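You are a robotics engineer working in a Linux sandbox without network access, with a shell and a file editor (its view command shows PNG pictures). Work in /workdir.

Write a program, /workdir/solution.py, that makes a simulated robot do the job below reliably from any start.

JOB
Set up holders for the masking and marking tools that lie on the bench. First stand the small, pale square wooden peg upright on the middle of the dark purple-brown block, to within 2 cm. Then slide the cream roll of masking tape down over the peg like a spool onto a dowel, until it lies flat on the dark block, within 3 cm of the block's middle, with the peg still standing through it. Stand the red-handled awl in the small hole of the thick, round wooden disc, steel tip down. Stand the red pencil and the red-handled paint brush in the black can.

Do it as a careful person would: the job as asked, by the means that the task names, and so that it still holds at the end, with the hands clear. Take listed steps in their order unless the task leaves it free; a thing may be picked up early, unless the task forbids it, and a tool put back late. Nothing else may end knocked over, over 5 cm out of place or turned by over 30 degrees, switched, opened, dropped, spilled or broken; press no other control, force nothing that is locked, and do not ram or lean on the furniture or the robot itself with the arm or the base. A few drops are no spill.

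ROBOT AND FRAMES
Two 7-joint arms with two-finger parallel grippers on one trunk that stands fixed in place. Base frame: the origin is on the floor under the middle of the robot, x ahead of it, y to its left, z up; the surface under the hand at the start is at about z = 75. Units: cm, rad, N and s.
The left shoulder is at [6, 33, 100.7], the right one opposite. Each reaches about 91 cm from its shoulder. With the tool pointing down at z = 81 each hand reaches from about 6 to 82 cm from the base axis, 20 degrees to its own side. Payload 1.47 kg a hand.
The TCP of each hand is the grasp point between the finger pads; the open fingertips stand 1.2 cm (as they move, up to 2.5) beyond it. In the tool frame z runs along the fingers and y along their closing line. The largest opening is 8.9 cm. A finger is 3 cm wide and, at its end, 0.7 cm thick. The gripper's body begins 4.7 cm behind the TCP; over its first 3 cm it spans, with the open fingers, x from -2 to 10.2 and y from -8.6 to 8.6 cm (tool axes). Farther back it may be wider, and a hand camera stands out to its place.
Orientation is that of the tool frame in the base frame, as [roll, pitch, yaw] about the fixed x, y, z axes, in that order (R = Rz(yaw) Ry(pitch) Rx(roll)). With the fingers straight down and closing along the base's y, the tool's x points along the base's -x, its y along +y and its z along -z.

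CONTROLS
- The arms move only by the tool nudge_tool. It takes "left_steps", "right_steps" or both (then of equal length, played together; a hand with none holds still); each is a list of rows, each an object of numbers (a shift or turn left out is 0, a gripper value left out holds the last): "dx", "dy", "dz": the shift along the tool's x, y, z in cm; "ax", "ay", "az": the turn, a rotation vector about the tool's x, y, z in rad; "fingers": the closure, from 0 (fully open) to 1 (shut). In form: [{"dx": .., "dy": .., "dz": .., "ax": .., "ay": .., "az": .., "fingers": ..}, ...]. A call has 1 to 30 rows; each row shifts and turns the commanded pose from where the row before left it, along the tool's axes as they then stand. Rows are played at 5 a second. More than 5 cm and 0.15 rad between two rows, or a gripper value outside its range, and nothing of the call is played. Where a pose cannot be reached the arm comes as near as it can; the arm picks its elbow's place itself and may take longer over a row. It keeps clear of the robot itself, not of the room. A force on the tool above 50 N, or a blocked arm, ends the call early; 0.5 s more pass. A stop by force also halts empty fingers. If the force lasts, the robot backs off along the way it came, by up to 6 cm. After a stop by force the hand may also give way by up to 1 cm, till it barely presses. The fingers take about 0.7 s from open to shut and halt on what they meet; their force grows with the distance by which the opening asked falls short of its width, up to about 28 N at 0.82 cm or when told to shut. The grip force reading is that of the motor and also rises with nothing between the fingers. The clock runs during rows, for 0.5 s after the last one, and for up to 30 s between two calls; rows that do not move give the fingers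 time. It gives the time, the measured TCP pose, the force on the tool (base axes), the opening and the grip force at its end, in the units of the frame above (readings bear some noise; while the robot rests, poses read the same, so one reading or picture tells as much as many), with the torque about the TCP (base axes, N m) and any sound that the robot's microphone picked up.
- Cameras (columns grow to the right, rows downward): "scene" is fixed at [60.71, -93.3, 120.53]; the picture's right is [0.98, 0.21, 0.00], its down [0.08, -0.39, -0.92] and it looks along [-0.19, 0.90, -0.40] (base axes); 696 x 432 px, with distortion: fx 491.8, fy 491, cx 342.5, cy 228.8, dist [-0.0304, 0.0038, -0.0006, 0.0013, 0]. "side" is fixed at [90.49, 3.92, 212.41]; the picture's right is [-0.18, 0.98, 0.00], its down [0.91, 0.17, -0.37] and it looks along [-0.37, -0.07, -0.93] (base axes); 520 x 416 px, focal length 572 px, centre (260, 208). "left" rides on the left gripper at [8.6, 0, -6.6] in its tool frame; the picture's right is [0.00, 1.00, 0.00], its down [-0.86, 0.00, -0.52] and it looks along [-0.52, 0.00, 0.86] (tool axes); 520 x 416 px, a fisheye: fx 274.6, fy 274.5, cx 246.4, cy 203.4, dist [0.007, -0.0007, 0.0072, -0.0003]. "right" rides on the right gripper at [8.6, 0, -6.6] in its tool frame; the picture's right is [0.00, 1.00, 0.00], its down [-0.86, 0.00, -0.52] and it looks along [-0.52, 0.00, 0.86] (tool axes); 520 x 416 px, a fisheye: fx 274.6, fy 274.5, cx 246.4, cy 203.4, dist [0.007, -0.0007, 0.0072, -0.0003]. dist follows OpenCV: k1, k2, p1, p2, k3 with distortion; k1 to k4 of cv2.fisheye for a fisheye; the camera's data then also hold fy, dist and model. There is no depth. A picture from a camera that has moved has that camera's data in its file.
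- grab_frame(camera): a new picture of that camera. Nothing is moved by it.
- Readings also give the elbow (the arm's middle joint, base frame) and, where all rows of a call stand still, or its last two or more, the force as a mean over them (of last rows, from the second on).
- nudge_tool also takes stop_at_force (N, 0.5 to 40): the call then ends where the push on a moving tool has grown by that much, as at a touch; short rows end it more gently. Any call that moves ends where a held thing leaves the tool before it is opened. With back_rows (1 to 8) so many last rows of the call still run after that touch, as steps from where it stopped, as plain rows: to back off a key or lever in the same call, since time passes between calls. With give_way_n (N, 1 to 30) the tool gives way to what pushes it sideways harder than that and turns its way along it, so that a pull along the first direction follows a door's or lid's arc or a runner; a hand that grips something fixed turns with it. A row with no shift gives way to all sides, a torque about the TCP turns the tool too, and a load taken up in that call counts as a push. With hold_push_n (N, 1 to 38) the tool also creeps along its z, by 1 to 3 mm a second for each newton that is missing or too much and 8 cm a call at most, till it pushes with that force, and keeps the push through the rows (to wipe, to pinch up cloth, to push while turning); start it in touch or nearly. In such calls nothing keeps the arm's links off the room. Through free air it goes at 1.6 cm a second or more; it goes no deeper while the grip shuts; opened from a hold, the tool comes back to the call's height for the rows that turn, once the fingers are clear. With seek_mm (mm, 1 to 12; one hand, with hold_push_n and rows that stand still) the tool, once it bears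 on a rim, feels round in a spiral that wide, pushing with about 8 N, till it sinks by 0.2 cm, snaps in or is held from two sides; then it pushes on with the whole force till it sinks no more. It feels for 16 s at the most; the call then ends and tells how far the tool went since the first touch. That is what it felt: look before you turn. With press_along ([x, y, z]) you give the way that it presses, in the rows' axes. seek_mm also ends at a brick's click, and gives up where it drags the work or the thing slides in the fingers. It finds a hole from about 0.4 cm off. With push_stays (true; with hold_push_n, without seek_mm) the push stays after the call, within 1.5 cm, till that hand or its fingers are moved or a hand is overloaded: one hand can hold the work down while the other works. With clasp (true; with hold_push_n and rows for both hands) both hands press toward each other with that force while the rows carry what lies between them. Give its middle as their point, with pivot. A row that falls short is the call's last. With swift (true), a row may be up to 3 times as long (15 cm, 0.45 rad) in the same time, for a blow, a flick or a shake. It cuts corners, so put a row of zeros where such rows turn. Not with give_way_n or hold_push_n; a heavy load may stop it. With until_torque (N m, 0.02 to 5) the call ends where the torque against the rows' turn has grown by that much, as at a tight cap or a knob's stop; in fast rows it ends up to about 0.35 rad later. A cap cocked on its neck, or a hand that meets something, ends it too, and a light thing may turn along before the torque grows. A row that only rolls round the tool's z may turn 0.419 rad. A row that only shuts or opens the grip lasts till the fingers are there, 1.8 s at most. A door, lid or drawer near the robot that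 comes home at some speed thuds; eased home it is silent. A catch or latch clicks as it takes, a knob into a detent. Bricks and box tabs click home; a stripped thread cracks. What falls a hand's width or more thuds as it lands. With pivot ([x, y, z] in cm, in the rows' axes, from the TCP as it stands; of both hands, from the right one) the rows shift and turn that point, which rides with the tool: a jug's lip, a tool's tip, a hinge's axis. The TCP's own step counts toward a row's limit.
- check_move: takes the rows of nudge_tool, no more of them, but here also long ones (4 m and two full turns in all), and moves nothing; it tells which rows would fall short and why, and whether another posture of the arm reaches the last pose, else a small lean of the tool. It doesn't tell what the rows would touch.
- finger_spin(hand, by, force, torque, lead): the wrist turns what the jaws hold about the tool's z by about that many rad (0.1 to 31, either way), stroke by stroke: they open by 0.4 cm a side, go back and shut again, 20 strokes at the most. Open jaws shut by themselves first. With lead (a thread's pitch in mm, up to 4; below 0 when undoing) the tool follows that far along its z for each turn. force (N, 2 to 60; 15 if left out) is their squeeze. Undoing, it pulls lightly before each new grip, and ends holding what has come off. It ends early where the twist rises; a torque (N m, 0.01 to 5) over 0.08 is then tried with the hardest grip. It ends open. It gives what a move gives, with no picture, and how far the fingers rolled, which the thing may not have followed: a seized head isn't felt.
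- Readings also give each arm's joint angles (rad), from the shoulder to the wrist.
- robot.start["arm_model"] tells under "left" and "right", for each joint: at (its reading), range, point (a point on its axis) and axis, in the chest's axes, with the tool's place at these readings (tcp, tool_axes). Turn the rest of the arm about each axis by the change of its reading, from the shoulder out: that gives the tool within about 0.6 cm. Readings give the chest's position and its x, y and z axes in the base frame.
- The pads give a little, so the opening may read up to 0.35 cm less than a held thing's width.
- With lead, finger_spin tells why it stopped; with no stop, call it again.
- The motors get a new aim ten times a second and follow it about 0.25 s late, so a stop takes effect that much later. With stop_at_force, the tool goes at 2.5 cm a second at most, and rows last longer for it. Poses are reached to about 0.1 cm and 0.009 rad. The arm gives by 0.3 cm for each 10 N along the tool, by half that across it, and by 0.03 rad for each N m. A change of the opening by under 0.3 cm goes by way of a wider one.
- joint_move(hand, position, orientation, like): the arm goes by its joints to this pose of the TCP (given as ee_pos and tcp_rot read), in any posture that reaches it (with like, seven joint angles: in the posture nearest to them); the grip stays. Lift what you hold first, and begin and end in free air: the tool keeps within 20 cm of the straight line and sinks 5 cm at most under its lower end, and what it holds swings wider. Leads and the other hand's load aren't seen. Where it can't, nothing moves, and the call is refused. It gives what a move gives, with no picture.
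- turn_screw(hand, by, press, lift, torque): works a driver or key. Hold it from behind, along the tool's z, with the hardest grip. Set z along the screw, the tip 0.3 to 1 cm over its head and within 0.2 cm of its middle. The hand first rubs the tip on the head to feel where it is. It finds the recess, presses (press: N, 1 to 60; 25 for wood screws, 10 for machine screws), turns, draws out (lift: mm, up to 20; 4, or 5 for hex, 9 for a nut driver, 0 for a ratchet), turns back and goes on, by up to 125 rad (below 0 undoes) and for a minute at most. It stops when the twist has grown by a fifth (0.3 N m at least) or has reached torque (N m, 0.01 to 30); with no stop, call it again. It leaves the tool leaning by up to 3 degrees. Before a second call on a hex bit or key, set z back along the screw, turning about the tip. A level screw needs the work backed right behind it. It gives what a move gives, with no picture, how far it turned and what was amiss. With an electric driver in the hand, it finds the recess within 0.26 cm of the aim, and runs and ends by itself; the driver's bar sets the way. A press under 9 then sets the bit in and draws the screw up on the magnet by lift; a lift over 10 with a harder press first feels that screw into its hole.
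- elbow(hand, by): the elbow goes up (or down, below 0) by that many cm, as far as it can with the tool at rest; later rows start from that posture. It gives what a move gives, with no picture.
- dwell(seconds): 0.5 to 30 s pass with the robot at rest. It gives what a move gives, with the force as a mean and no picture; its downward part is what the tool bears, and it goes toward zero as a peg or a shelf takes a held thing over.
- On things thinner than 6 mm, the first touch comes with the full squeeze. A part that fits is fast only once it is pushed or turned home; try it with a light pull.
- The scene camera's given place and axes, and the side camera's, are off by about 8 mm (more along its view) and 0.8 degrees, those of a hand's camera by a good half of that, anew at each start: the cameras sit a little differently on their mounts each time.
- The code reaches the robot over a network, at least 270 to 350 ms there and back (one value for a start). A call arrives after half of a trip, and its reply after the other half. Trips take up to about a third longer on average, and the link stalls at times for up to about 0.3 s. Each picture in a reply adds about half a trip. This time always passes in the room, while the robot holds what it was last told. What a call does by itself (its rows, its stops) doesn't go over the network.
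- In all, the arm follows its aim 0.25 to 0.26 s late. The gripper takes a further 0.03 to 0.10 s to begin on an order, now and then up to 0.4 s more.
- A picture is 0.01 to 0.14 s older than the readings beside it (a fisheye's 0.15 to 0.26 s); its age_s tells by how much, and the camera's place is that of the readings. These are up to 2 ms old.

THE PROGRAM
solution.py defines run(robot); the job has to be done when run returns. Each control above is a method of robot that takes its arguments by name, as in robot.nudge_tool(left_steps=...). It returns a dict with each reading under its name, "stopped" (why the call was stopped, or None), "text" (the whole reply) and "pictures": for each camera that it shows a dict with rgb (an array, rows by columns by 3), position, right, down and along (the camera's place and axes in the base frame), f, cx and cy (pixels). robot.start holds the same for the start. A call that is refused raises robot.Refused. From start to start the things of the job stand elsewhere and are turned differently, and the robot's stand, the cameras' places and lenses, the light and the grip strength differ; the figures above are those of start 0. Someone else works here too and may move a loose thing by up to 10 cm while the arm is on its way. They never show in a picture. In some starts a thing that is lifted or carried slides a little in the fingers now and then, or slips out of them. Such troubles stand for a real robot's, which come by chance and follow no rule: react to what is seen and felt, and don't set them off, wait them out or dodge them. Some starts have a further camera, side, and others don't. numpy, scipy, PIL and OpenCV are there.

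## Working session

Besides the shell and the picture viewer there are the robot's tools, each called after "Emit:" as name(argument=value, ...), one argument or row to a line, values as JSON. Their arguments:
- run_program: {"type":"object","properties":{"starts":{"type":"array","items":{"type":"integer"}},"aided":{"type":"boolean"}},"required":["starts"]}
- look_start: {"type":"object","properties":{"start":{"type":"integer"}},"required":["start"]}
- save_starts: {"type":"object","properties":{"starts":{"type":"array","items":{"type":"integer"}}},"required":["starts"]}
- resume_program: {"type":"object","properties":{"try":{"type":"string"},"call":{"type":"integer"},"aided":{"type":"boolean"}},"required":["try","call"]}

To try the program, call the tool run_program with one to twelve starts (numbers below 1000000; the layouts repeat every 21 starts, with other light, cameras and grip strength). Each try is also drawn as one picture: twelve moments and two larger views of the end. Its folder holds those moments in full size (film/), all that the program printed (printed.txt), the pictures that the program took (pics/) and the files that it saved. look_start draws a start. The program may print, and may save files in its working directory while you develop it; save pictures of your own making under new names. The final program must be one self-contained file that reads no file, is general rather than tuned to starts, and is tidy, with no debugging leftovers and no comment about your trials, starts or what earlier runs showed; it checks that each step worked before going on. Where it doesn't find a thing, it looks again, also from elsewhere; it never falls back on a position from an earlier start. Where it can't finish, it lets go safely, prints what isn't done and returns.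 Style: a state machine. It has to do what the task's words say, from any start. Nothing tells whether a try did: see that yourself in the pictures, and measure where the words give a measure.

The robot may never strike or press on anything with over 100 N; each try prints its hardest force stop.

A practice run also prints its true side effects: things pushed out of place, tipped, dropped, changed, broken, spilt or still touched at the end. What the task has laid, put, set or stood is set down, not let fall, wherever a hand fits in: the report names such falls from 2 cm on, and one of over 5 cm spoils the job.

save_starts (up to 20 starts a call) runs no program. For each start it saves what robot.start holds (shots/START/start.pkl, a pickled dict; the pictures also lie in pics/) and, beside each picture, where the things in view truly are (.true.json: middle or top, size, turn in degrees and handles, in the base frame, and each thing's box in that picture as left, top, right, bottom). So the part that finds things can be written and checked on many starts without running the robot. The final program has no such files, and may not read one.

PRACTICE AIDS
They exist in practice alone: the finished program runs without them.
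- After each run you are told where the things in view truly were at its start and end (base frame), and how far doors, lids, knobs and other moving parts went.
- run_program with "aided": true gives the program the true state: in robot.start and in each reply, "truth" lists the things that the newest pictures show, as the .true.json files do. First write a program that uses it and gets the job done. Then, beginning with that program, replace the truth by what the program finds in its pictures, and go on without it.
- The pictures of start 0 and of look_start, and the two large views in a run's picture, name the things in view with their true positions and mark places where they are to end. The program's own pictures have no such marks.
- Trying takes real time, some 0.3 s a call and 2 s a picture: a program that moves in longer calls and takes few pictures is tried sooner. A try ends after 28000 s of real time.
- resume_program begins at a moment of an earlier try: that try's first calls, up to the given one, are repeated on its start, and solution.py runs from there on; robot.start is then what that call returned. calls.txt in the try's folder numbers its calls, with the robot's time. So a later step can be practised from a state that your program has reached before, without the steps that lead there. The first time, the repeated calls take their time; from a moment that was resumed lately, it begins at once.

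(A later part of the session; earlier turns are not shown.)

```bash
cd /workdir/dev; cat parts/30_body* parts/40_views*
```

```text
# ---------------------------------------------------------------------------- the robot's body

CAMERA = frame((8.6, 0, -6.6), np.array([[0, 1, 0], [-0.855, 0, -0.519], [-0.519, 0, 0.855]]).T)
POINTING_DOWN = turn(Y, 180)
BALL = unit(np.array([way for way in product((-1.0, 0.0, 1.0), repeat=3) if any(way)]))


def knuckle_angle(opening):
    return np.arcsin((opening / 2 - 0.9) / 5.5)


def fingertip(opening):
    """How far the fingertips stand beyond the TCP."""
    return 5.5 * np.cos(knuckle_angle(opening)) - 3.0


def hand_parts(opening):
    """The hand as prisms: (x range, polygon in y and z, room to spare for it), in tool axes."""
    pad, tip, a = opening / 2, fingertip(opening), knuckle_angle(opening)
    elbow = (3.5 + 2.7 * np.cos(a) + 4.85 * np.sin(a), -9.1 - 2.7 * np.sin(a) + 4.85 * np.cos(a))
    finger = [
        ((-1.5, 1.5), [(pad, tip), (pad + 0.7, tip), (pad + 0.7, tip - 1.1), (pad, tip - 1.1)], 0),
        ((-1.5, 1.5), [(pad, tip - 1.1), (pad + 1.3, tip - 1.1), (pad + 1.3, tip - 3.8),
                       (pad, tip - 3.8)], 0),
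        ((-1.5, 1.5), [(pad + 1.3, tip - 3.8), (pad + 1.8, tip - 4.6), (2.7, -7.6), (1.3, -7.6),
                       (pad, tip - 3.8)], 0),
        ((-0.75, 0.75), [(pad + 1.4, tip - 4.0), elbow, (3.5, -9.1)], 0.1)]
    blocks = [((-2.2, 3.1), 5.2, -4.7, -7.0, 0.3), ((-2.7, 3.4), 5.2, -7.0, -10.0, 0.4),
              ((-3.7, 3.7), 5.0, -10.0, -14.0, 0.6), ((-3.9, 3.9), 5.4, -14.0, -18.0, 0.8),
              ((-5.5, -2.0), 1.9, -8.4, -12.6, 0.6), ((3.0, 8.0), 0.6, -9.0, -13.0, 0.6),
              ((7.2, 11.2), 1.5, -6.6, -10.2, 0.8)]
    return ([(span, np.array(polygon) * (side, 1), spare)
             for span, polygon, spare in finger for side in (1, -1)]
            + [(span, np.array([(-y, front), (y, front), (y, back), (-y, back)]), spare)
               for span, y, front, back, spare in blocks])


def prism_points(span, polygon, step):
    corners = zip(polygon, np.roll(polygon, 1, 0))
    edge = np.vstack([a + (b - a) * spaced(0, 1, step / norm(b - a))[:-1, None] for a, b in corners])
    return np.array([(x, *point) for x in spaced(*span, step) for point in edge])


@lru_cache(maxsize=None)
def hand_cloud(opening, step):
    """Points on the hand, and the room that each is to keep."""
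    parts = [(prism_points(span, polygon, step * (2 if spare > 0.2 else 1)), spare)
             for span, polygon, spare in hand_parts(opening)]
    return (np.vstack([points for points, _ in parts]),
            np.concatenate([np.full(len(points), spare) for points, spare in parts]))


class Arm:
    """Kinematics of one arm; its methods work on many postures at once."""

    RADII = np.array([7, 7, 7.5, 7, 7, 8, 6, 5.5, 5.5, 5.5, 5.2, 5.2, 4.6, 4.6, 6, 8, 4.5, 3.5])
    UPPER_ARM, FOREARM, LINKS, HAND = slice(0, 5), slice(5, 14), slice(0, 14), slice(14, None)
    ON_TOOL = np.array([(0, 0, -25), (0, 0, -20), (0, 0, -15), (0, 0, -7), (0, 0, 0), (9, 0, -8.4)])

    def __init__(self, side, start):
        model = start["arm_model"][side]
        chest = frame(start["chest position"], np.array(start["chest axes"]).T)
        self.side, self.sign = side, 1 if side == "left" else -1
        self.zero = np.array(model["at"])
        self.low, self.high = np.array(model["range"]).T
        self.pivots = placed(chest, np.array(model["point"]))
        self.axes = unit(np.array(model["axis"]) @ chest[:3, :3].T)
        self.tool = chest @ frame(model["tcp"], Rotation.from_matrix(
            np.array(model["tool_axes"]).T).as_matrix())
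        self.skews = np.array([np.cross(np.eye(3), axis) for axis in self.axes])

    def forward(self, joints):
        """Tool poses, and a point on and the direction of each joint's axis."""
        change = (joints - self.zero)[..., None, None]
        turns = (np.eye(3) + np.sin(change) * self.skews
                 + (1 - np.cos(change)) * (self.skews @ self.skews))
        pose = np.tile(np.eye(4), (len(joints), 1, 1))
        pivots, axes = np.empty((2, len(joints), 7, 3))
        for i in range(7):
            rotation = pose[:, :3, :3]
            pivots[:, i] = rotation @ self.pivots[i] + pose[:, :3, 3]
            axes[:, i] = rotation @ self.axes[i]
            rotation = rotation @ turns[:, i]
            pose[:, :3, :3], pose[:, :3, 3] = rotation, pivots[:, i] - rotation @ self.pivots[i]
        return pose @ self.tool, pivots, axes

    def spheres(self, joints):
        """Tool poses, and the middles of spheres (of RADII) that cover the arm."""
        tool, pivots, axes = self.forward(joints)
        shoulder, elbow, wrist = pivots[:, 1], pivots[:, 3], pivots[:, 5]
        forearm = axes[:, 4] * ((elbow - wrist) * axes[:, 4]).sum(1, keepdims=True)
        links = ([shoulder - 20 * Z, shoulder - 10 * Z]
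                 + [shoulder + (elbow - shoulder) * t for t in (0, 0.33, 0.67, 1)]
                 + [wrist + forearm * t for t in (1, 0.75, 0.5, 0.25)]
                 + [wrist + axes[:, 5] * t for t in (-4, 4)])
        return tool, np.hstack([np.stack(links, 1), placed(tool, self.ON_TOOL)])

    def strain(self, joints):
        """A cost for awkward postures: joints near their ends and a swung-out elbow."""
        room = np.minimum(joints - self.low, self.high - joints)
        return (8 * (np.maximum(0.6 - room, 0) ** 2).sum(-1)
                + 0.5 * joints[..., 2] ** 2 + 0.08 * joints[..., 4] ** 2)

    def solve(self, goals, joints, rounds, relax=0):
        """Postures that reach the goals, starting from the given ones, and whether they do.
        In the first `relax` rounds the elbow also drifts towards less strain."""
        for done in range(rounds):
            tool, pivots, axes = self.forward(joints)
            twist = goals[:, :3, :3] @ np.swapaxes(tool[:, :3, :3], 1, 2)
            error = np.hstack([(goals - tool)[:, :3, 3] / 30,
                               Rotation.from_matrix(twist).as_rotvec()])[..., None]
            columns = np.concatenate([np.cross(axes, tool[:, None, :3, 3] - pivots) / 30, axes], 2)
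            jacobian = np.swapaxes(columns, 1, 2)
            drift = np.zeros(joints.shape + (1,))
            if done < relax:
                probes = joints[:, None] + 0.01 * np.eye(7)
                drift = 25 * (self.strain(joints)[:, None] - self.strain(probes))[..., None]
                drift = np.clip(drift, -0.3, 0.3)
            step = (drift + columns @ np.linalg.solve(jacobian @ columns + 1e-3 * np.eye(6),
                                                      error - jacobian @ drift))[..., 0]
            step /= np.maximum(1, np.abs(step).max(1, keepdims=True) / 0.5)
            joints = np.clip(joints + step, self.low + 0.15, self.high - 0.15)
        return joints, norm(error[..., 0]) < 4e-3

    def seeds(self, goals, joints):
        """For each goal, postures to start solving from: the present one and some plain ones."""
        wrist = goals[:, :3, 3] - 24.7 * goals[:, :3, 2] - self.pivots[0]
        plain = np.array([(0, 0, 0, 2.0, roll, bend, spin) for spin in (-2, 0, 2)
                          for roll, bend in ((0, 0.8), (1.4, 1.5), (-1.4, 1.5))])
        seeds = np.tile(np.vstack([joints, plain]), (len(goals), 1, 1))
        seeds[:, 1:, 0] = np.arctan2(wrist[:, 1], wrist[:, 0])[:, None] * self.axes[0, 2]
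        return seeds


class Body:
    """The robot: its latest readings, its cameras and its plain moves."""

    def __init__(self, robot):
        self.robot, self.reading = robot, robot.start
        self.arms = {side: Arm(side, robot.start) for side in SIDES}
        self.mountings = dict.fromkeys(SIDES, np.eye(4))
        self.load = None

    def tool(self, side):
        rotation = Rotation.from_euler("xyz", self.reading[f"{side}_tcp_rot"]).as_matrix()
        return frame(self.reading[f"{side}_ee_pos"], rotation)

    def pads(self, side):
        return self.tool(side) @ shift(z=fingertip(self.opening(side)) - 1.5)

    def joints(self, side):
        return np.array(self.reading[f"{side}_joint angles"])

    def opening(self, side):
        return float(np.clip(self.reading[f"{side}_grip_width"], 0, FULL_OPENING))

    def look(self, side, things):
        parts = []
        for hand, arm in self.arms.items():
            parts += [placed(self.tool(hand), prism_points(span, polygon, 1.5))
                      for span, polygon, _ in hand_parts(self.opening(hand))]
            middles = arm.spheres(self.joints(hand)[None])[1][0]
            parts += [middle + radius * BALL
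                      for middle, radius in zip(middles[Arm.LINKS], Arm.RADII)]
        picture = self.robot.grab_frame(camera=side)["pictures"][side]
        return View(picture, side, self.mountings[side], parts, things)

    def command(self, control, **arguments):
        """Run a control; returns why it stopped early, if it did."""
        try:
            self.reading = control(**arguments)
        except self.robot.Refused as refusal:
            raise Refusal(f"a move was refused: {refusal}") from refusal
        if self.load:
            self.load.thing.pose = self.tool(self.load.side) @ self.load.grip
        return self.reading["stopped"]

    def set_opening(self, side, opening):
        row = {"fingers": float(np.clip(1 - opening / FULL_OPENING, 0, 1))}
        self.command(self.robot.nudge_tool, **{f"{side}_steps": [row]})

    def swing(self, side, joints):
        """Go to a posture in the joints' space."""
        goal = self.arms[side].forward(joints[None])[0][0]
        stopped = self.command(self.robot.joint_move, hand=side, position=goal[:3, 3].tolist(),
                               orientation=roll_pitch_yaw(goal), like=joints.tolist())
        if stopped or distance_between(self.tool(side), goal) > 2:
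            raise Setback(f"the {side} arm did not arrive: {stopped}")

    def glide(self, side, goals, stride=1.5, touch=None):
        """Go straight from pose to pose. With a touch force, tells whether a touch ended it."""
        poses = [self.tool(side)]
        for goal in goals:
            poses += line_of_poses(poses[-1], goal, stride)
        rows = []
        for before, after in zip(poses, poses[1:]):
            step = inv(before) @ after
            values = np.r_[step[:3, 3], Rotation.from_matrix(step[:3, :3]).as_rotvec()]
            rows.append(dict(zip(("dx", "dy", "dz", "ax", "ay", "az"), values.tolist())))
        guard = {"stop_at_force": touch} if touch else {}
        for first in range(0, len(rows), 30):
            stopped = self.command(self.robot.nudge_tool, **guard,
                                   **{f"{side}_steps": rows[first:first + 30]})
            if stopped and touch and "force" in stopped:
                return True
            if stopped:
                raise Setback(f"the {side} hand was stopped: {stopped}")
        if distance_between(self.tool(side), poses[-1]) > 1:
            raise Setback(f"the {side} hand fell short")
        return False
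# ------------------------------------------------------------------------------------ pictures

def edge_field(tones, softness):
    """Edge normals as vectors of doubled angle; strong edges approach length 1."""
    down, right = np.gradient(cv2.GaussianBlur(tones, (0, 0), 0.8), axis=(0, 1))
    xx, yy = dot(right, right), dot(down, down)
    return np.dstack([xx - yy, 2 * dot(right, down)]) / (xx + yy + softness ** 2)[..., None]


def doubled_normal(tangents):
    x, y = np.moveaxis(unit(tangents), -1, 0)
    return np.stack([y * y - x * x, -2 * x * y], -1)


def sample(image, pixels):
    """The image's values at an array of pixels."""
    table = pixels.reshape(-1, pixels.shape[-2], 2).astype(np.float32)
    return cv2.remap(image, table, None, cv2.INTER_LINEAR).reshape(pixels.shape[:-1]
                                                                   + image.shape[2:])


class View:
    """A picture of a hand's fisheye camera, with its tones taken against those of the bench.
    The robot's parts and the things on the bench are given as clouds of points."""

    def __init__(self, picture, side, mounting, robot_parts, things):
        self.side, self.robot_parts = side, robot_parts
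        self.focal = np.array([picture["f"], picture["fy"]])
        self.centre = np.array([picture["cx"], picture["cy"]])
        self.lens = np.append(np.array(picture["dist"])[::-1], 1)
        axes = np.column_stack([picture["right"], picture["down"], picture["along"]])
        self.nominal = frame(picture["position"], Rotation.from_matrix(axes).as_matrix())
        self.logs = np.log(np.asarray(picture["rgb"], np.float32) + 10)
        self.mount(mounting)
        tones = self.logs @ np.float32([[1 / 3, 1.5, 0], [1 / 3, -1.5, 1.5], [1 / 3, 0, -1.5]])
        bench = plane_grid(BENCH, 1.0, ((32, 76), (-56, 56))).reshape(-1, 3)
        near = self.sees(bench, self.hidden_by(self.depths, things)) & (norm(bench - self.eye) < 60)
        typical = (sample(tones, self.project(bench[near])) if near.sum() > 200
                   else tones[self.depths > 99])
        self.tones = tones - np.median(typical, 0)
        self.edges = cv2.GaussianBlur(edge_field(self.tones, 0.04), (0, 0), 1.0)

    def mount(self, mounting):
        """Apply the correction of the camera's place on its mount."""
        self.pose = self.nominal @ mounting
        self.eye = self.pose[:3, 3]
        depths = np.zeros(self.logs.shape[:2], np.float32)
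        cv2.circle(depths, tuple(int(v) for v in self.centre), int(1.1 * self.focal[0]), 999, -1)
        depths[:2] = depths[-2:] = depths[:, :2] = depths[:, -2:] = 0
        self.depths = self.hidden_by(depths, self.robot_parts, 5)

    def project(self, points):
        x, y, z = np.moveaxis(local(self.pose, points), -1, 0)
        off_axis = np.hypot(x, y) + 1e-9
        angle = np.minimum(np.arctan2(off_axis, z), 1.5)
        scale = angle * np.polyval(self.lens, angle ** 2) / off_axis
        return self.centre + self.focal * np.stack([x * scale, y * scale], -1)

    def hidden_by(self, depths, clouds, rim=3):
        """How far one sees at each pixel once the hulls of these clouds stand in the way."""
        for cloud in clouds:
            ahead = local(self.pose, cloud)
            cloud = cloud[(ahead[:, 2] > 0.5) & (norm(ahead) > 4.5)]
            if len(cloud) > 3:
                hull = cv2.convexHull(self.project(cloud).astype(np.int32))
                depth = float(norm(cloud.mean(0) - self.eye))
                layer = cv2.fillConvexPoly(np.full_like(depths, 999), hull, depth)
                depths = np.minimum(depths, cv2.polylines(layer, [hull], True, depth, rim))
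        return depths

    def sees(self, points, depths, pixels=None):
        column, row = np.moveaxis(self.project(points) if pixels is None else pixels, -1, 0)
        reach = depths[np.clip(row, 0, depths.shape[0] - 1).astype(int),
                       np.clip(column, 0, depths.shape[1] - 1).astype(int)]
        return norm(points - self.eye) < reach


def bench_matches(views):
    """Marks in the bench's grain that two views share, as (view, view, rays, rays)."""
    step = 0.15
    grid = plane_grid(BENCH, step)
    grains, masks = [], []
    for view in views:
        pixels = view.project(grid)
        light = sample(view.tones[..., 0].copy(), pixels)
        fine, mid, coarse, wide = (cv2.GaussianBlur(light, (0, 0), s) for s in (1, 3, 7, 12))
        grains.append(np.clip(128 + 900 * (fine - coarse), 0, 255).astype(np.uint8))
        plain = (view.sees(grid, view.depths, pixels) & (np.abs(mid - wide) < 0.2)
                 & (norm(grid[..., :2] - view.eye[:2]) < 45))
        masks.append(cv2.erode(plain.astype(np.uint8), np.ones((23, 23), np.uint8)))
    for i, j in combinations(range(len(views)), 2):
        marks = cv2.goodFeaturesToTrack(grains[i], 40, 0.03, 20, mask=masks[i] & masks[j],
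                                        blockSize=11)
        if marks is None:
            continue
        found = cv2.calcOpticalFlowPyrLK(grains[i], grains[j], marks, None, winSize=(25, 25),
                                         maxLevel=2)[0]
        pairs = [(a, b) for a, b in zip(marks[:, 0], found[:, 0]) if norm(a - b) * step < 3.5
                 and cv2.matchTemplate(cv2.getRectSubPix(grains[i], (25, 25), a),
                                       cv2.getRectSubPix(grains[j], (25, 25), b),
                                       cv2.TM_CCOEFF_NORMED)[0, 0] > 0.8]
        if pairs:
            points = grid[0, 0] + np.array(pairs)[..., ::-1] @ np.eye(2, 3) * step
            yield i, j, local(views[i].pose, points[:, 0]), local(views[j].pose, points[:, 1])


def calibrate(views):
    """The corrections of both cameras' mounts that make the views agree on the bench's grain."""
    matches = list(bench_matches(views))
    if sum(len(match[2]) for match in matches) < 60:
        raise Setback("the cameras find too few marks on the bench")
    spread = np.array([0.5, 0.5, 0.8, 0.009, 0.009, 0.009] * 2)

    def mountings(values):
        return dict(zip(SIDES, nudged(np.eye(4), (values * spread).reshape(2, 6), np.eye(4))))

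    def gaps(values):
        mounts = mountings(values)
        poses = [view.nominal @ mounts[view.side] for view in views]
        return np.vstack([on_bench(poses[i], a) - on_bench(poses[j], b) for i, j, a, b in matches])

    def on_bench(pose, rays):
        rays = rays @ pose[:3, :3].T
        return pose[:2, 3] + rays[:, :2] * (BENCH - pose[2, 3]) / rays[:, 2:]

    values = np.zeros(12)
    slopes = np.stack([(gaps(0.1 * e) - gaps(values)).ravel() / 0.1 for e in np.eye(12)], 1)
    for tolerance in (1, 0.5, 0.25, 0.12, 0.08, 0.08, 0.08, 0.08):
        gap = gaps(values)
        weights = np.repeat(100 / (1 + (gap ** 2).sum(1) / tolerance ** 2) ** 2, 2)
        values = values - np.linalg.solve(slopes.T @ (slopes * weights[:, None]) + np.eye(12),
                                          slopes.T @ (weights * gap.ravel()) + values)
    return mountings(values)


def stereo_points(a, b):
    """Points of the scene, from two views that were taken at the same height."""
    step, base = 0.25, norm(b.eye - a.eye)
    along = unit((b.eye - a.eye) * (1, 1, 0))
    lowest = -int(0.7 * base / step)
    count = 16 * int(2.0 * base / step / 16 + 1)
    columns = np.arange(-42 - (lowest + count) * step, 42 - lowest * step, step)
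    grid = ((a.eye + b.eye) / 2 * (1, 1, 0) + BENCH * Z + columns[None, :, None] * along
            + np.arange(-42, 42, step)[:, None, None] * np.cross(Z, along))
    images = [np.clip(60 * sample(v.logs, v.project(grid)) - 110, 0, 255).astype(np.uint8)
              for v in (a, b)]
    matcher = cv2.StereoSGBM_create(lowest, count, 5, P1=150, P2=1200, disp12MaxDiff=1,
                                    preFilterCap=31, uniquenessRatio=12, speckleWindowSize=60,
                                    speckleRange=1)
    disparity = matcher.compute(*images) / 16
    valid = disparity > -5
    offset = disparity[valid, None] * step
    points = grid[valid] + (a.eye - grid[valid]) * offset / (base + offset)
    return points[a.sees(points, a.depths) & b.sees(points, b.depths)]


def height_map(views):
    """Heights over the bench for each square centimetre of AREA; NaN where nothing was seen."""
    shape = plane_grid(0, 1.0).shape[:2]
    maps = []
    for a, b in combinations(views, 2):
        if a.side == b.side and 8 < norm(a.eye - b.eye) < 24:
            points = stereo_points(a, b)
            counts = np.histogramdd(points + (0.5, 0.5, 0.25 - BENCH), shape + (50,),
                                    AREA + ((-1, 24),))[0]
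            above = np.cumsum(counts[..., ::-1], -1) >= 5
            maps.append(np.where(above[..., -1], above.sum(-1) / 2 - 1.5, np.nan))
    maps = np.array(maps)
    backers = np.array([(np.abs(maps - one) <= 1.0).sum(0) for one in maps])
    heights = np.take_along_axis(maps, (backers + np.nan_to_num(maps) / 99).argmax(0)[None], 0)[0]
    return np.where(backers.max(0) >= 2, heights, np.nan)
```

```bash
cd /workdir/dev; cat parts/50_fitting* parts/60_bench*
```

```text
# ------------------------------------------------------------------- finding things in pictures

# Brightness, redness and yellowness as logarithms against the bench: usual value and spread.
TONES = {"black": ((-2.0, -0.15, -0.32), (0.9, 0.3, 0.3)),
         "purple": ((-0.75, 0.19, -0.22), (0.7, 0.13, 0.14)),
         "cream": ((0.46, -0.08, -0.06), (0.28, 0.1, 0.1)),
         "pine": ((0.0, 0.07, 0.18), (0.7, 0.1, 0.09)),
         "steel": ((0.25, -0.14, -0.22), (0.6, 0.15, 0.15)),
         "grey": ((-0.75, -0.03, -0.17), (0.55, 0.25, 0.25))}
RANDOM = np.random.default_rng(0)


def likeness(tones, colour):
    """How well tones match a colour. A plain part only counts, against a match, if it is red."""
    if colour in TONES:
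        usual, spread = np.float32(TONES[colour])
        return np.exp(-0.5 * norm((tones - usual) / spread) ** 2)
    return np.clip((tones[..., 1] - 0.3) / 0.4, 0, 1) * (1 if colour == "red" else -1)


def closeness(view, points):
    return 1 / (1 + (norm(points - view.eye) / 38) ** 6)


class Matcher:
    """Compares poses of a shape with what some views show; other clouds may hide it."""

    def __init__(self, shape, views, others):
        self.shape = shape
        self.sights = [(view, view.hidden_by(view.depths, others)) for view in views]

    def best_sights(self, pose):
        cloud = placed(pose, self.shape.cloud[::5])
        worth = np.array([(view.sees(cloud, depths) * closeness(view, cloud)).mean()
                          for view, depths in self.sights])
        return [self.sights[i] for i in np.argsort(-worth)[:4] if worth[i] >= 0.1 * worth.max()]

    def outline(self, poses, view, depths):
        """The outline's points in the shape's frame, pixels, tangents there and which show."""
        points, tangents, seen = self.shape.outline(placed(inv(poses), view.eye[None])[..., 0, :])
        pixels = view.project(placed(poses, points))
        tangents = view.project(placed(poses, points + 0.1 * tangents)) - pixels
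        return points, pixels, tangents, seen & view.sees(placed(poses, points), depths, pixels)

    def score(self, poses):
        """For poses near each other: how well each matches, from 0 to 1."""
        shape = self.shape
        edge = edge_mass = colour = colour_mass = 0
        for view, depths in self.best_sights(poses[0]):
            weight = closeness(view, poses[0, :3, 3])
            _, pixels, tangents, seen = self.outline(poses, view, depths)
            along = dot(sample(view.edges, pixels), doubled_normal(tangents))
            edge = edge + weight * (along * seen).sum(-1)
            edge_mass = edge_mass + weight * (seen.sum(-1) + 5)
            spots = placed(poses, shape.spots)
            pixels = view.project(spots)
            seen = view.sees(spots, depths, pixels)
            if shape.normals is not None:
                normals = shape.normals @ np.swapaxes(poses[:, :3, :3], 1, 2)
                seen &= dot(unit(view.eye - spots), normals) > 0.15
            tones = sample(view.tones, pixels)
            for name in set(shape.colours):
                these = shape.colours == name
                colour = colour + weight * (likeness(tones[:, these], name) * seen[:, these]).sum(-1)
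            colour_mass = colour_mass + weight * ((seen & (shape.colours != "plain")).sum(-1) + 1)
        return np.sqrt(np.maximum(edge / edge_mass, 0) * np.maximum(colour / colour_mass, 0.05))

    def coverage(self, pose, within):
        """The share of the shape that the best of the views within this distance has in sight."""
        cloud = placed(pose, self.shape.cloud)
        return max([view.sees(cloud, depths).mean() for view, depths in self.sights
                    if norm(view.eye - pose[:3, 3]) < within], default=0)

    def refine(self, pose, spread, basis=None, tries=60):
        """The best pose near this one, and its score. The spread tells how far it may shift and
        turn along the axes of the basis."""
        basis = frame(pose[:3, 3]) if basis is None else basis
        best = np.zeros(6)
        for scale in (1, 0.4, 0.15):
            changes = np.vstack([best, best + scale * RANDOM.normal(size=(tries, 6))])
            scores = self.score(nudged(pose, changes * spread, basis))
            best = changes[np.argmax(scores - 0.004 * (changes ** 2).sum(1))]
        sights = self.best_sights(nudged(pose, best * spread, basis))
        for reach in (4, 3, 2, 2):
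            poses = nudged(pose, (best + 0.01 * np.eye(7, 6, -1)) * spread, basis)
            slopes, gaps = map(np.concatenate, zip(*(self.edge_gaps(poses, *sight, reach)
                                                     for sight in sights)))
            best = best + np.linalg.solve(slopes.T @ slopes + np.eye(6), slopes.T @ gaps - best)
        pose = nudged(pose, best * spread, basis)
        return pose, self.score(pose[None])[0]

    def edge_gaps(self, poses, view, depths, reach):
        """Weighted gaps from the first pose's outline to the nearest edges in the picture, and
        how the outline moves on the way to each further pose."""
        points, pixels, tangents, seen = self.outline(poses[0], view, depths)
        normals = unit(tangents)[:, ::-1] * (1, -1)
        offsets = np.arange(-reach - 0.5, reach + 0.6, 0.5)
        profiles = np.exp(sample(view.logs, pixels[:, None] + offsets[:, None] * normals[:, None]))
        steepness = norm(profiles[:, 2:] - profiles[:, :-2]) / profiles.mean((1, 2))[:, None]
        offsets = offsets[1:-1]
        peak = offsets[(steepness * np.exp(-(offsets / reach) ** 2)).argmax(1)]
        mass = steepness ** 3 * np.exp(-(offsets - peak[:, None]) ** 2 / 2)
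        gaps = (mass * offsets).sum(1) / (mass.sum(1) + 1e-12)
        weights = seen * np.minimum(steepness.max(1) / 0.15, 1) / (1 + (2 * gaps / reach) ** 2)
        moves = dot(view.project(placed(poses[1:], points)) - pixels, normals).T / 0.01
        return moves * weights[:, None] / 2, gaps * weights / 2

    def level_fields(self, grid, colours):
        """Edges and likeness to the colours on a level grid, as a mean over the views."""
        fields, mass = 0, 0.05
        for view, depths in self.sights:
            pixels = view.project(grid)
            tones = sample(view.tones, pixels)
            weight = np.float32(view.sees(grid, depths, pixels) * closeness(view, grid))[..., None]
            layers = [edge_field(tones, 0.07)] + [likeness(tones, colour) for colour in colours]
            fields, mass = fields + weight * np.dstack(layers), mass + weight
        return np.moveaxis(cv2.GaussianBlur(fields / mass, (0, 0), 0.7), 2, 0)

    def proposals(self, rest, area, count):
        """Likely poses of the shape as it rests like this, anywhere in the area and at any yaw."""
        shape, step, colours = self.shape, 0.3, sorted(set(self.shape.colours))
        top = placed(rest, shape.spots)[:, 2].max()
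        grid = plane_grid(top, step, area)
        rows, columns = grid.shape[:2]
        size = [fft.next_fast_len(n + 32, True) for n in (rows, columns)]
        spectra = fft.rfft2(self.level_fields(grid, colours), size)
        poses = [turn(Z, yaw) @ rest for yaw in shape.yaws]
        best, chosen = np.full((rows, columns), -1.0), np.zeros((rows, columns), int)
        for index, pose in enumerate(poses):
            points, tangents, _ = shape.outline(local(pose, 999 * Z))
            directions = doubled_normal((tangents @ pose[:3, :3].T)[:, 1::-1])
            kernel = np.zeros((len(spectra), *size), np.float32)
            for layers, points, values in (
                    (kernel[:2], placed(pose, points), 1.5 * directions),
                    (kernel[2:], placed(pose, shape.spots), shape.colours[:, None] == colours)):
                level = points[:, 2] > top - 0.8
                cells = np.rint(-points[level, :2] / step).astype(int)
                np.add.at(layers, (slice(None), *cells.T), values[level].T / level.sum())
            response = fft.irfft2((spectra * fft.rfft2(kernel)).sum(0), size)[:rows, :columns]
            chosen[response > best] = index
            best = np.maximum(best, response)
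        peaks = np.argwhere(best == ndimage.maximum_filter(best, 9))
        peaks = peaks[np.argsort(-best[tuple(peaks.T)])[:count]]
        return [shift(*grid[i, j, :2]) @ poses[chosen[i, j]] for i, j in peaks]


def tip_beside_hole(view, hole):
    """A view's measure of how far a dark, upright spike hangs beside a small hole: the direction
    across the view and the distance along it. None if the two cannot be made out."""
    step, sight = 0.04, unit(view.eye - hole)
    aside = unit(np.cross(Z, sight))
    up = np.cross(sight, aside)
    across, along = np.arange(-30, 31) * step, np.arange(-30, 85) * step
    grid = hole + across[:, None] * aside + along[:, None, None] * up
    light = ndimage.gaussian_filter(sample(view.tones, view.project(grid))[..., 0], 1.5)
    beside = np.minimum(np.roll(light, 11, 1), np.roll(light, -11, 1))
    ridge = np.where(np.abs(across) < 0.7, beside - light, 0)
    spot = np.minimum(ridge, np.roll(light, 11, 0) - light)[15:46]
    row = 15 + ndimage.gaussian_filter(spot, 2).max(1).argmax()
    first = row + int(max(1.2 * up[2], 0.5) / step)
    profiles = [ridge[row - 1:row + 2].mean(0), ridge[first:first + 22].mean(0)]
    if spot.max() < 0.2 or profiles[1].max() < 0.08:
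        return None
    hole_at, tip_at = (np.average(across, weights=np.maximum(profile - 0.5 * profile.max(), 0))
                       for profile in profiles)
    return aside, tip_at - hole_at
# ----------------------------------------------------------------------------------- the bench

# How far a pose may shift and turn when it is fitted anew.
RESTING = np.array([0.3, 0.3, 0.005, 0.0005, 0.0005, 0.06])
LOOSE = np.array([0.5, 0.5, 0.5, 0.1, 0.1, 0.1])
GRIPPED = np.array([0.4, 0.1, 0.4, 0.05, 0.08, 0.04])
SLIDING = np.array([1.3, 0, 1.6, 0, 0.25, 0])


def resting(shape, level, attitude=np.eye(4)):
    """The pose of a shape that rests on a level surface above the origin."""
    return raised(attitude, level - placed(attitude, shape.cloud)[:, 2].min())


def around(point, reach):
    return tuple((middle - reach, middle + reach) for middle in point[:2])


class Bench:
    """What is known of the bench: the things of the job and the clutter around them."""

    def __init__(self):
        self.things = things_of_the_job()
        self.cells = plane_grid(BENCH, 1.0)
        self.flat = np.zeros(self.cells.shape[:2], bool)
        self.set_clutter(np.full(self.flat.shape, 22.0))

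    def __getitem__(self, name):
        return next(thing for thing in self.things if thing.name == name)

    def others(self, *left_out):
        return [thing for thing in self.things if thing.pose is not None and thing not in left_out]

    def set_clutter(self, heights):
        solid = (np.arange(40) < heights[..., None] + 0.5) & (heights[..., None] > 0)
        self.clutter = ndimage.distance_transform_edt(~solid) - 0.5

    def map_clutter(self, heights):
        """Take from a height map all that stands on the bench but the things of the job."""
        known = ~np.isnan(heights)
        self.flat = ndimage.binary_erosion(ndimage.binary_closing(known, iterations=2), iterations=3)
        clouds = np.vstack([thing.cloud for thing in self.others()])
        apart = cdist(self.cells.reshape(-1, 3)[:, :2], clouds[:, :2]).min(1).reshape(known.shape)
        for thing in self.others():
            if not isinstance(thing.shape, Rod):
                apart[norm(self.cells[..., :2] - thing.position[:2]) < 3] = 0
        heights = np.where(known & (apart > 1.3), heights, 0)
        labels, count = ndimage.label(heights > 1.2)
        index = np.arange(count + 1)
        real = ((ndimage.sum(labels > 0, labels, index) >= 12)
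                & (ndimage.maximum(apart, labels, index) > 3.5))
        heights = np.where(real[labels], heights, 0)
        heights = np.where(known | (apart < 1.3), heights, ndimage.maximum_filter(heights, 7))
        self.set_clutter(np.where(~known & (self.cells[..., 0] > 77), 22.0, heights))

    def clearance(self, points, *left_out):
        """How far the points are from the clutter, the robot's mast and the things."""
        cells = np.moveaxis(points - self.cells[0, 0], -1, 0)
        room = ndimage.map_coordinates(self.clutter, cells, order=1, mode="nearest")
        room = np.minimum(room, norm(points[..., :2]) - 7)
        for thing in self.others(*left_out):
            near = norm(points - thing.position) < 19
            room[near] = np.minimum(room[near], thing.distance(points[near]))
        return room

    def pieces(self, *left_out):
        return [placed(thing.pose, piece) for thing in self.others(*left_out)
                for piece in thing.shape.pieces]

    def matcher(self, thing, views):
        return Matcher(thing.shape, views, self.pieces(thing))

    def search(self, thing, views, rests, area, spread=RESTING):
        """Look for a thing in an area. If it is there, take its pose and return True."""
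        matcher = self.matcher(thing, views)
        best = thing.sure
        for rest in rests:
            for proposal, twin in product(matcher.proposals(rest, area, 3), thing.shape.look_alikes):
                pose, score = matcher.refine(proposal @ twin, spread)
                cloud = placed(pose, thing.shape.cloud)
                if score > best and all(other.distance(cloud).min() > -0.35
                                        for other in self.others(thing) if other.lies_on_bench):
                    thing.pose, best = pose, score
        return best > thing.sure

    def search_anyhow(self, thing, views, area):
        """Look for a thing that may have fallen over or come to lie on something."""
        attitudes = [np.eye(4)] + ([turn(Y, 90)] if thing.name == "peg" else [])
        rests = [resting(thing.shape, BENCH + level, attitude)
                 for level in (0, 4.5, 2.3) for attitude in attitudes]
        return (self.search(thing, views, rests, area)
                or self.search(thing, views, rests, area, 1.5 * LOOSE))

    def follow(self, thing, views):
        """Fit a thing at rest to new views, also if it was moved. Tells whether it is there."""
        pose, score = self.matcher(thing, views).refine(thing.pose, RESTING)
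        if distance_between(pose, thing.pose) > 0.5:
            score = 0
        rest = shift(*-thing.position[:2]) @ thing.pose
        if score < thing.sure and self.search(thing, views, [rest], around(thing.position, 22)):
            return True
        if score > 0.7 * thing.sure:
            thing.pose = pose
        return score > 0.7 * thing.sure

    def follow_held(self, thing, views, pads):
        """Fit a thing between a hand's pads to new views, also if it has slid or turned there.
        Tells whether it could be made out."""
        matcher = self.matcher(thing, views)
        on_pads = placed(pads, np.array(list(product((-1.5, 0, 1.5), (0,), (-1.5, 0, 1.5)))))
        slides = np.zeros((1, 6))
        for scale in (1, 0.3, 0.12):
            slides = np.repeat(slides, 1200 // len(slides), 0)
            slides += scale * RANDOM.normal(size=slides.shape)
            poses = nudged(thing.pose, slides * SLIDING, pads)
            held = thing.shape.distance(placed(inv(poses), on_pads)).min(1) < 0.6
            worth = matcher.score(np.vstack([thing.pose[None], poses]))[1:] * held
            best = np.argsort(0.002 * dot(slides, slides) - worth)[:30]
            slides = slides[best]
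        fits = [matcher.refine(pose, GRIPPED, pads) for pose in (thing.pose, *poses[best[:2]])]
        pose, score = max(fits, key=lambda fit: fit[1] + 0.03 * (fit is fits[0]))
        if score > 0.8 * thing.sure:
            thing.pose = pose
        return score > 0.8 * thing.sure

    def glance_over(self, views, *left_out):
        """Notice if things that are in good sight have been moved."""
        for thing in self.others(*left_out):
            matcher = self.matcher(thing, views)
            if (thing.lies_on_bench and matcher.coverage(thing.pose, 45) > 0.7
                    and matcher.score(thing.pose[None])[0] < 0.8 * thing.sure):
                self.follow(thing, views)
```

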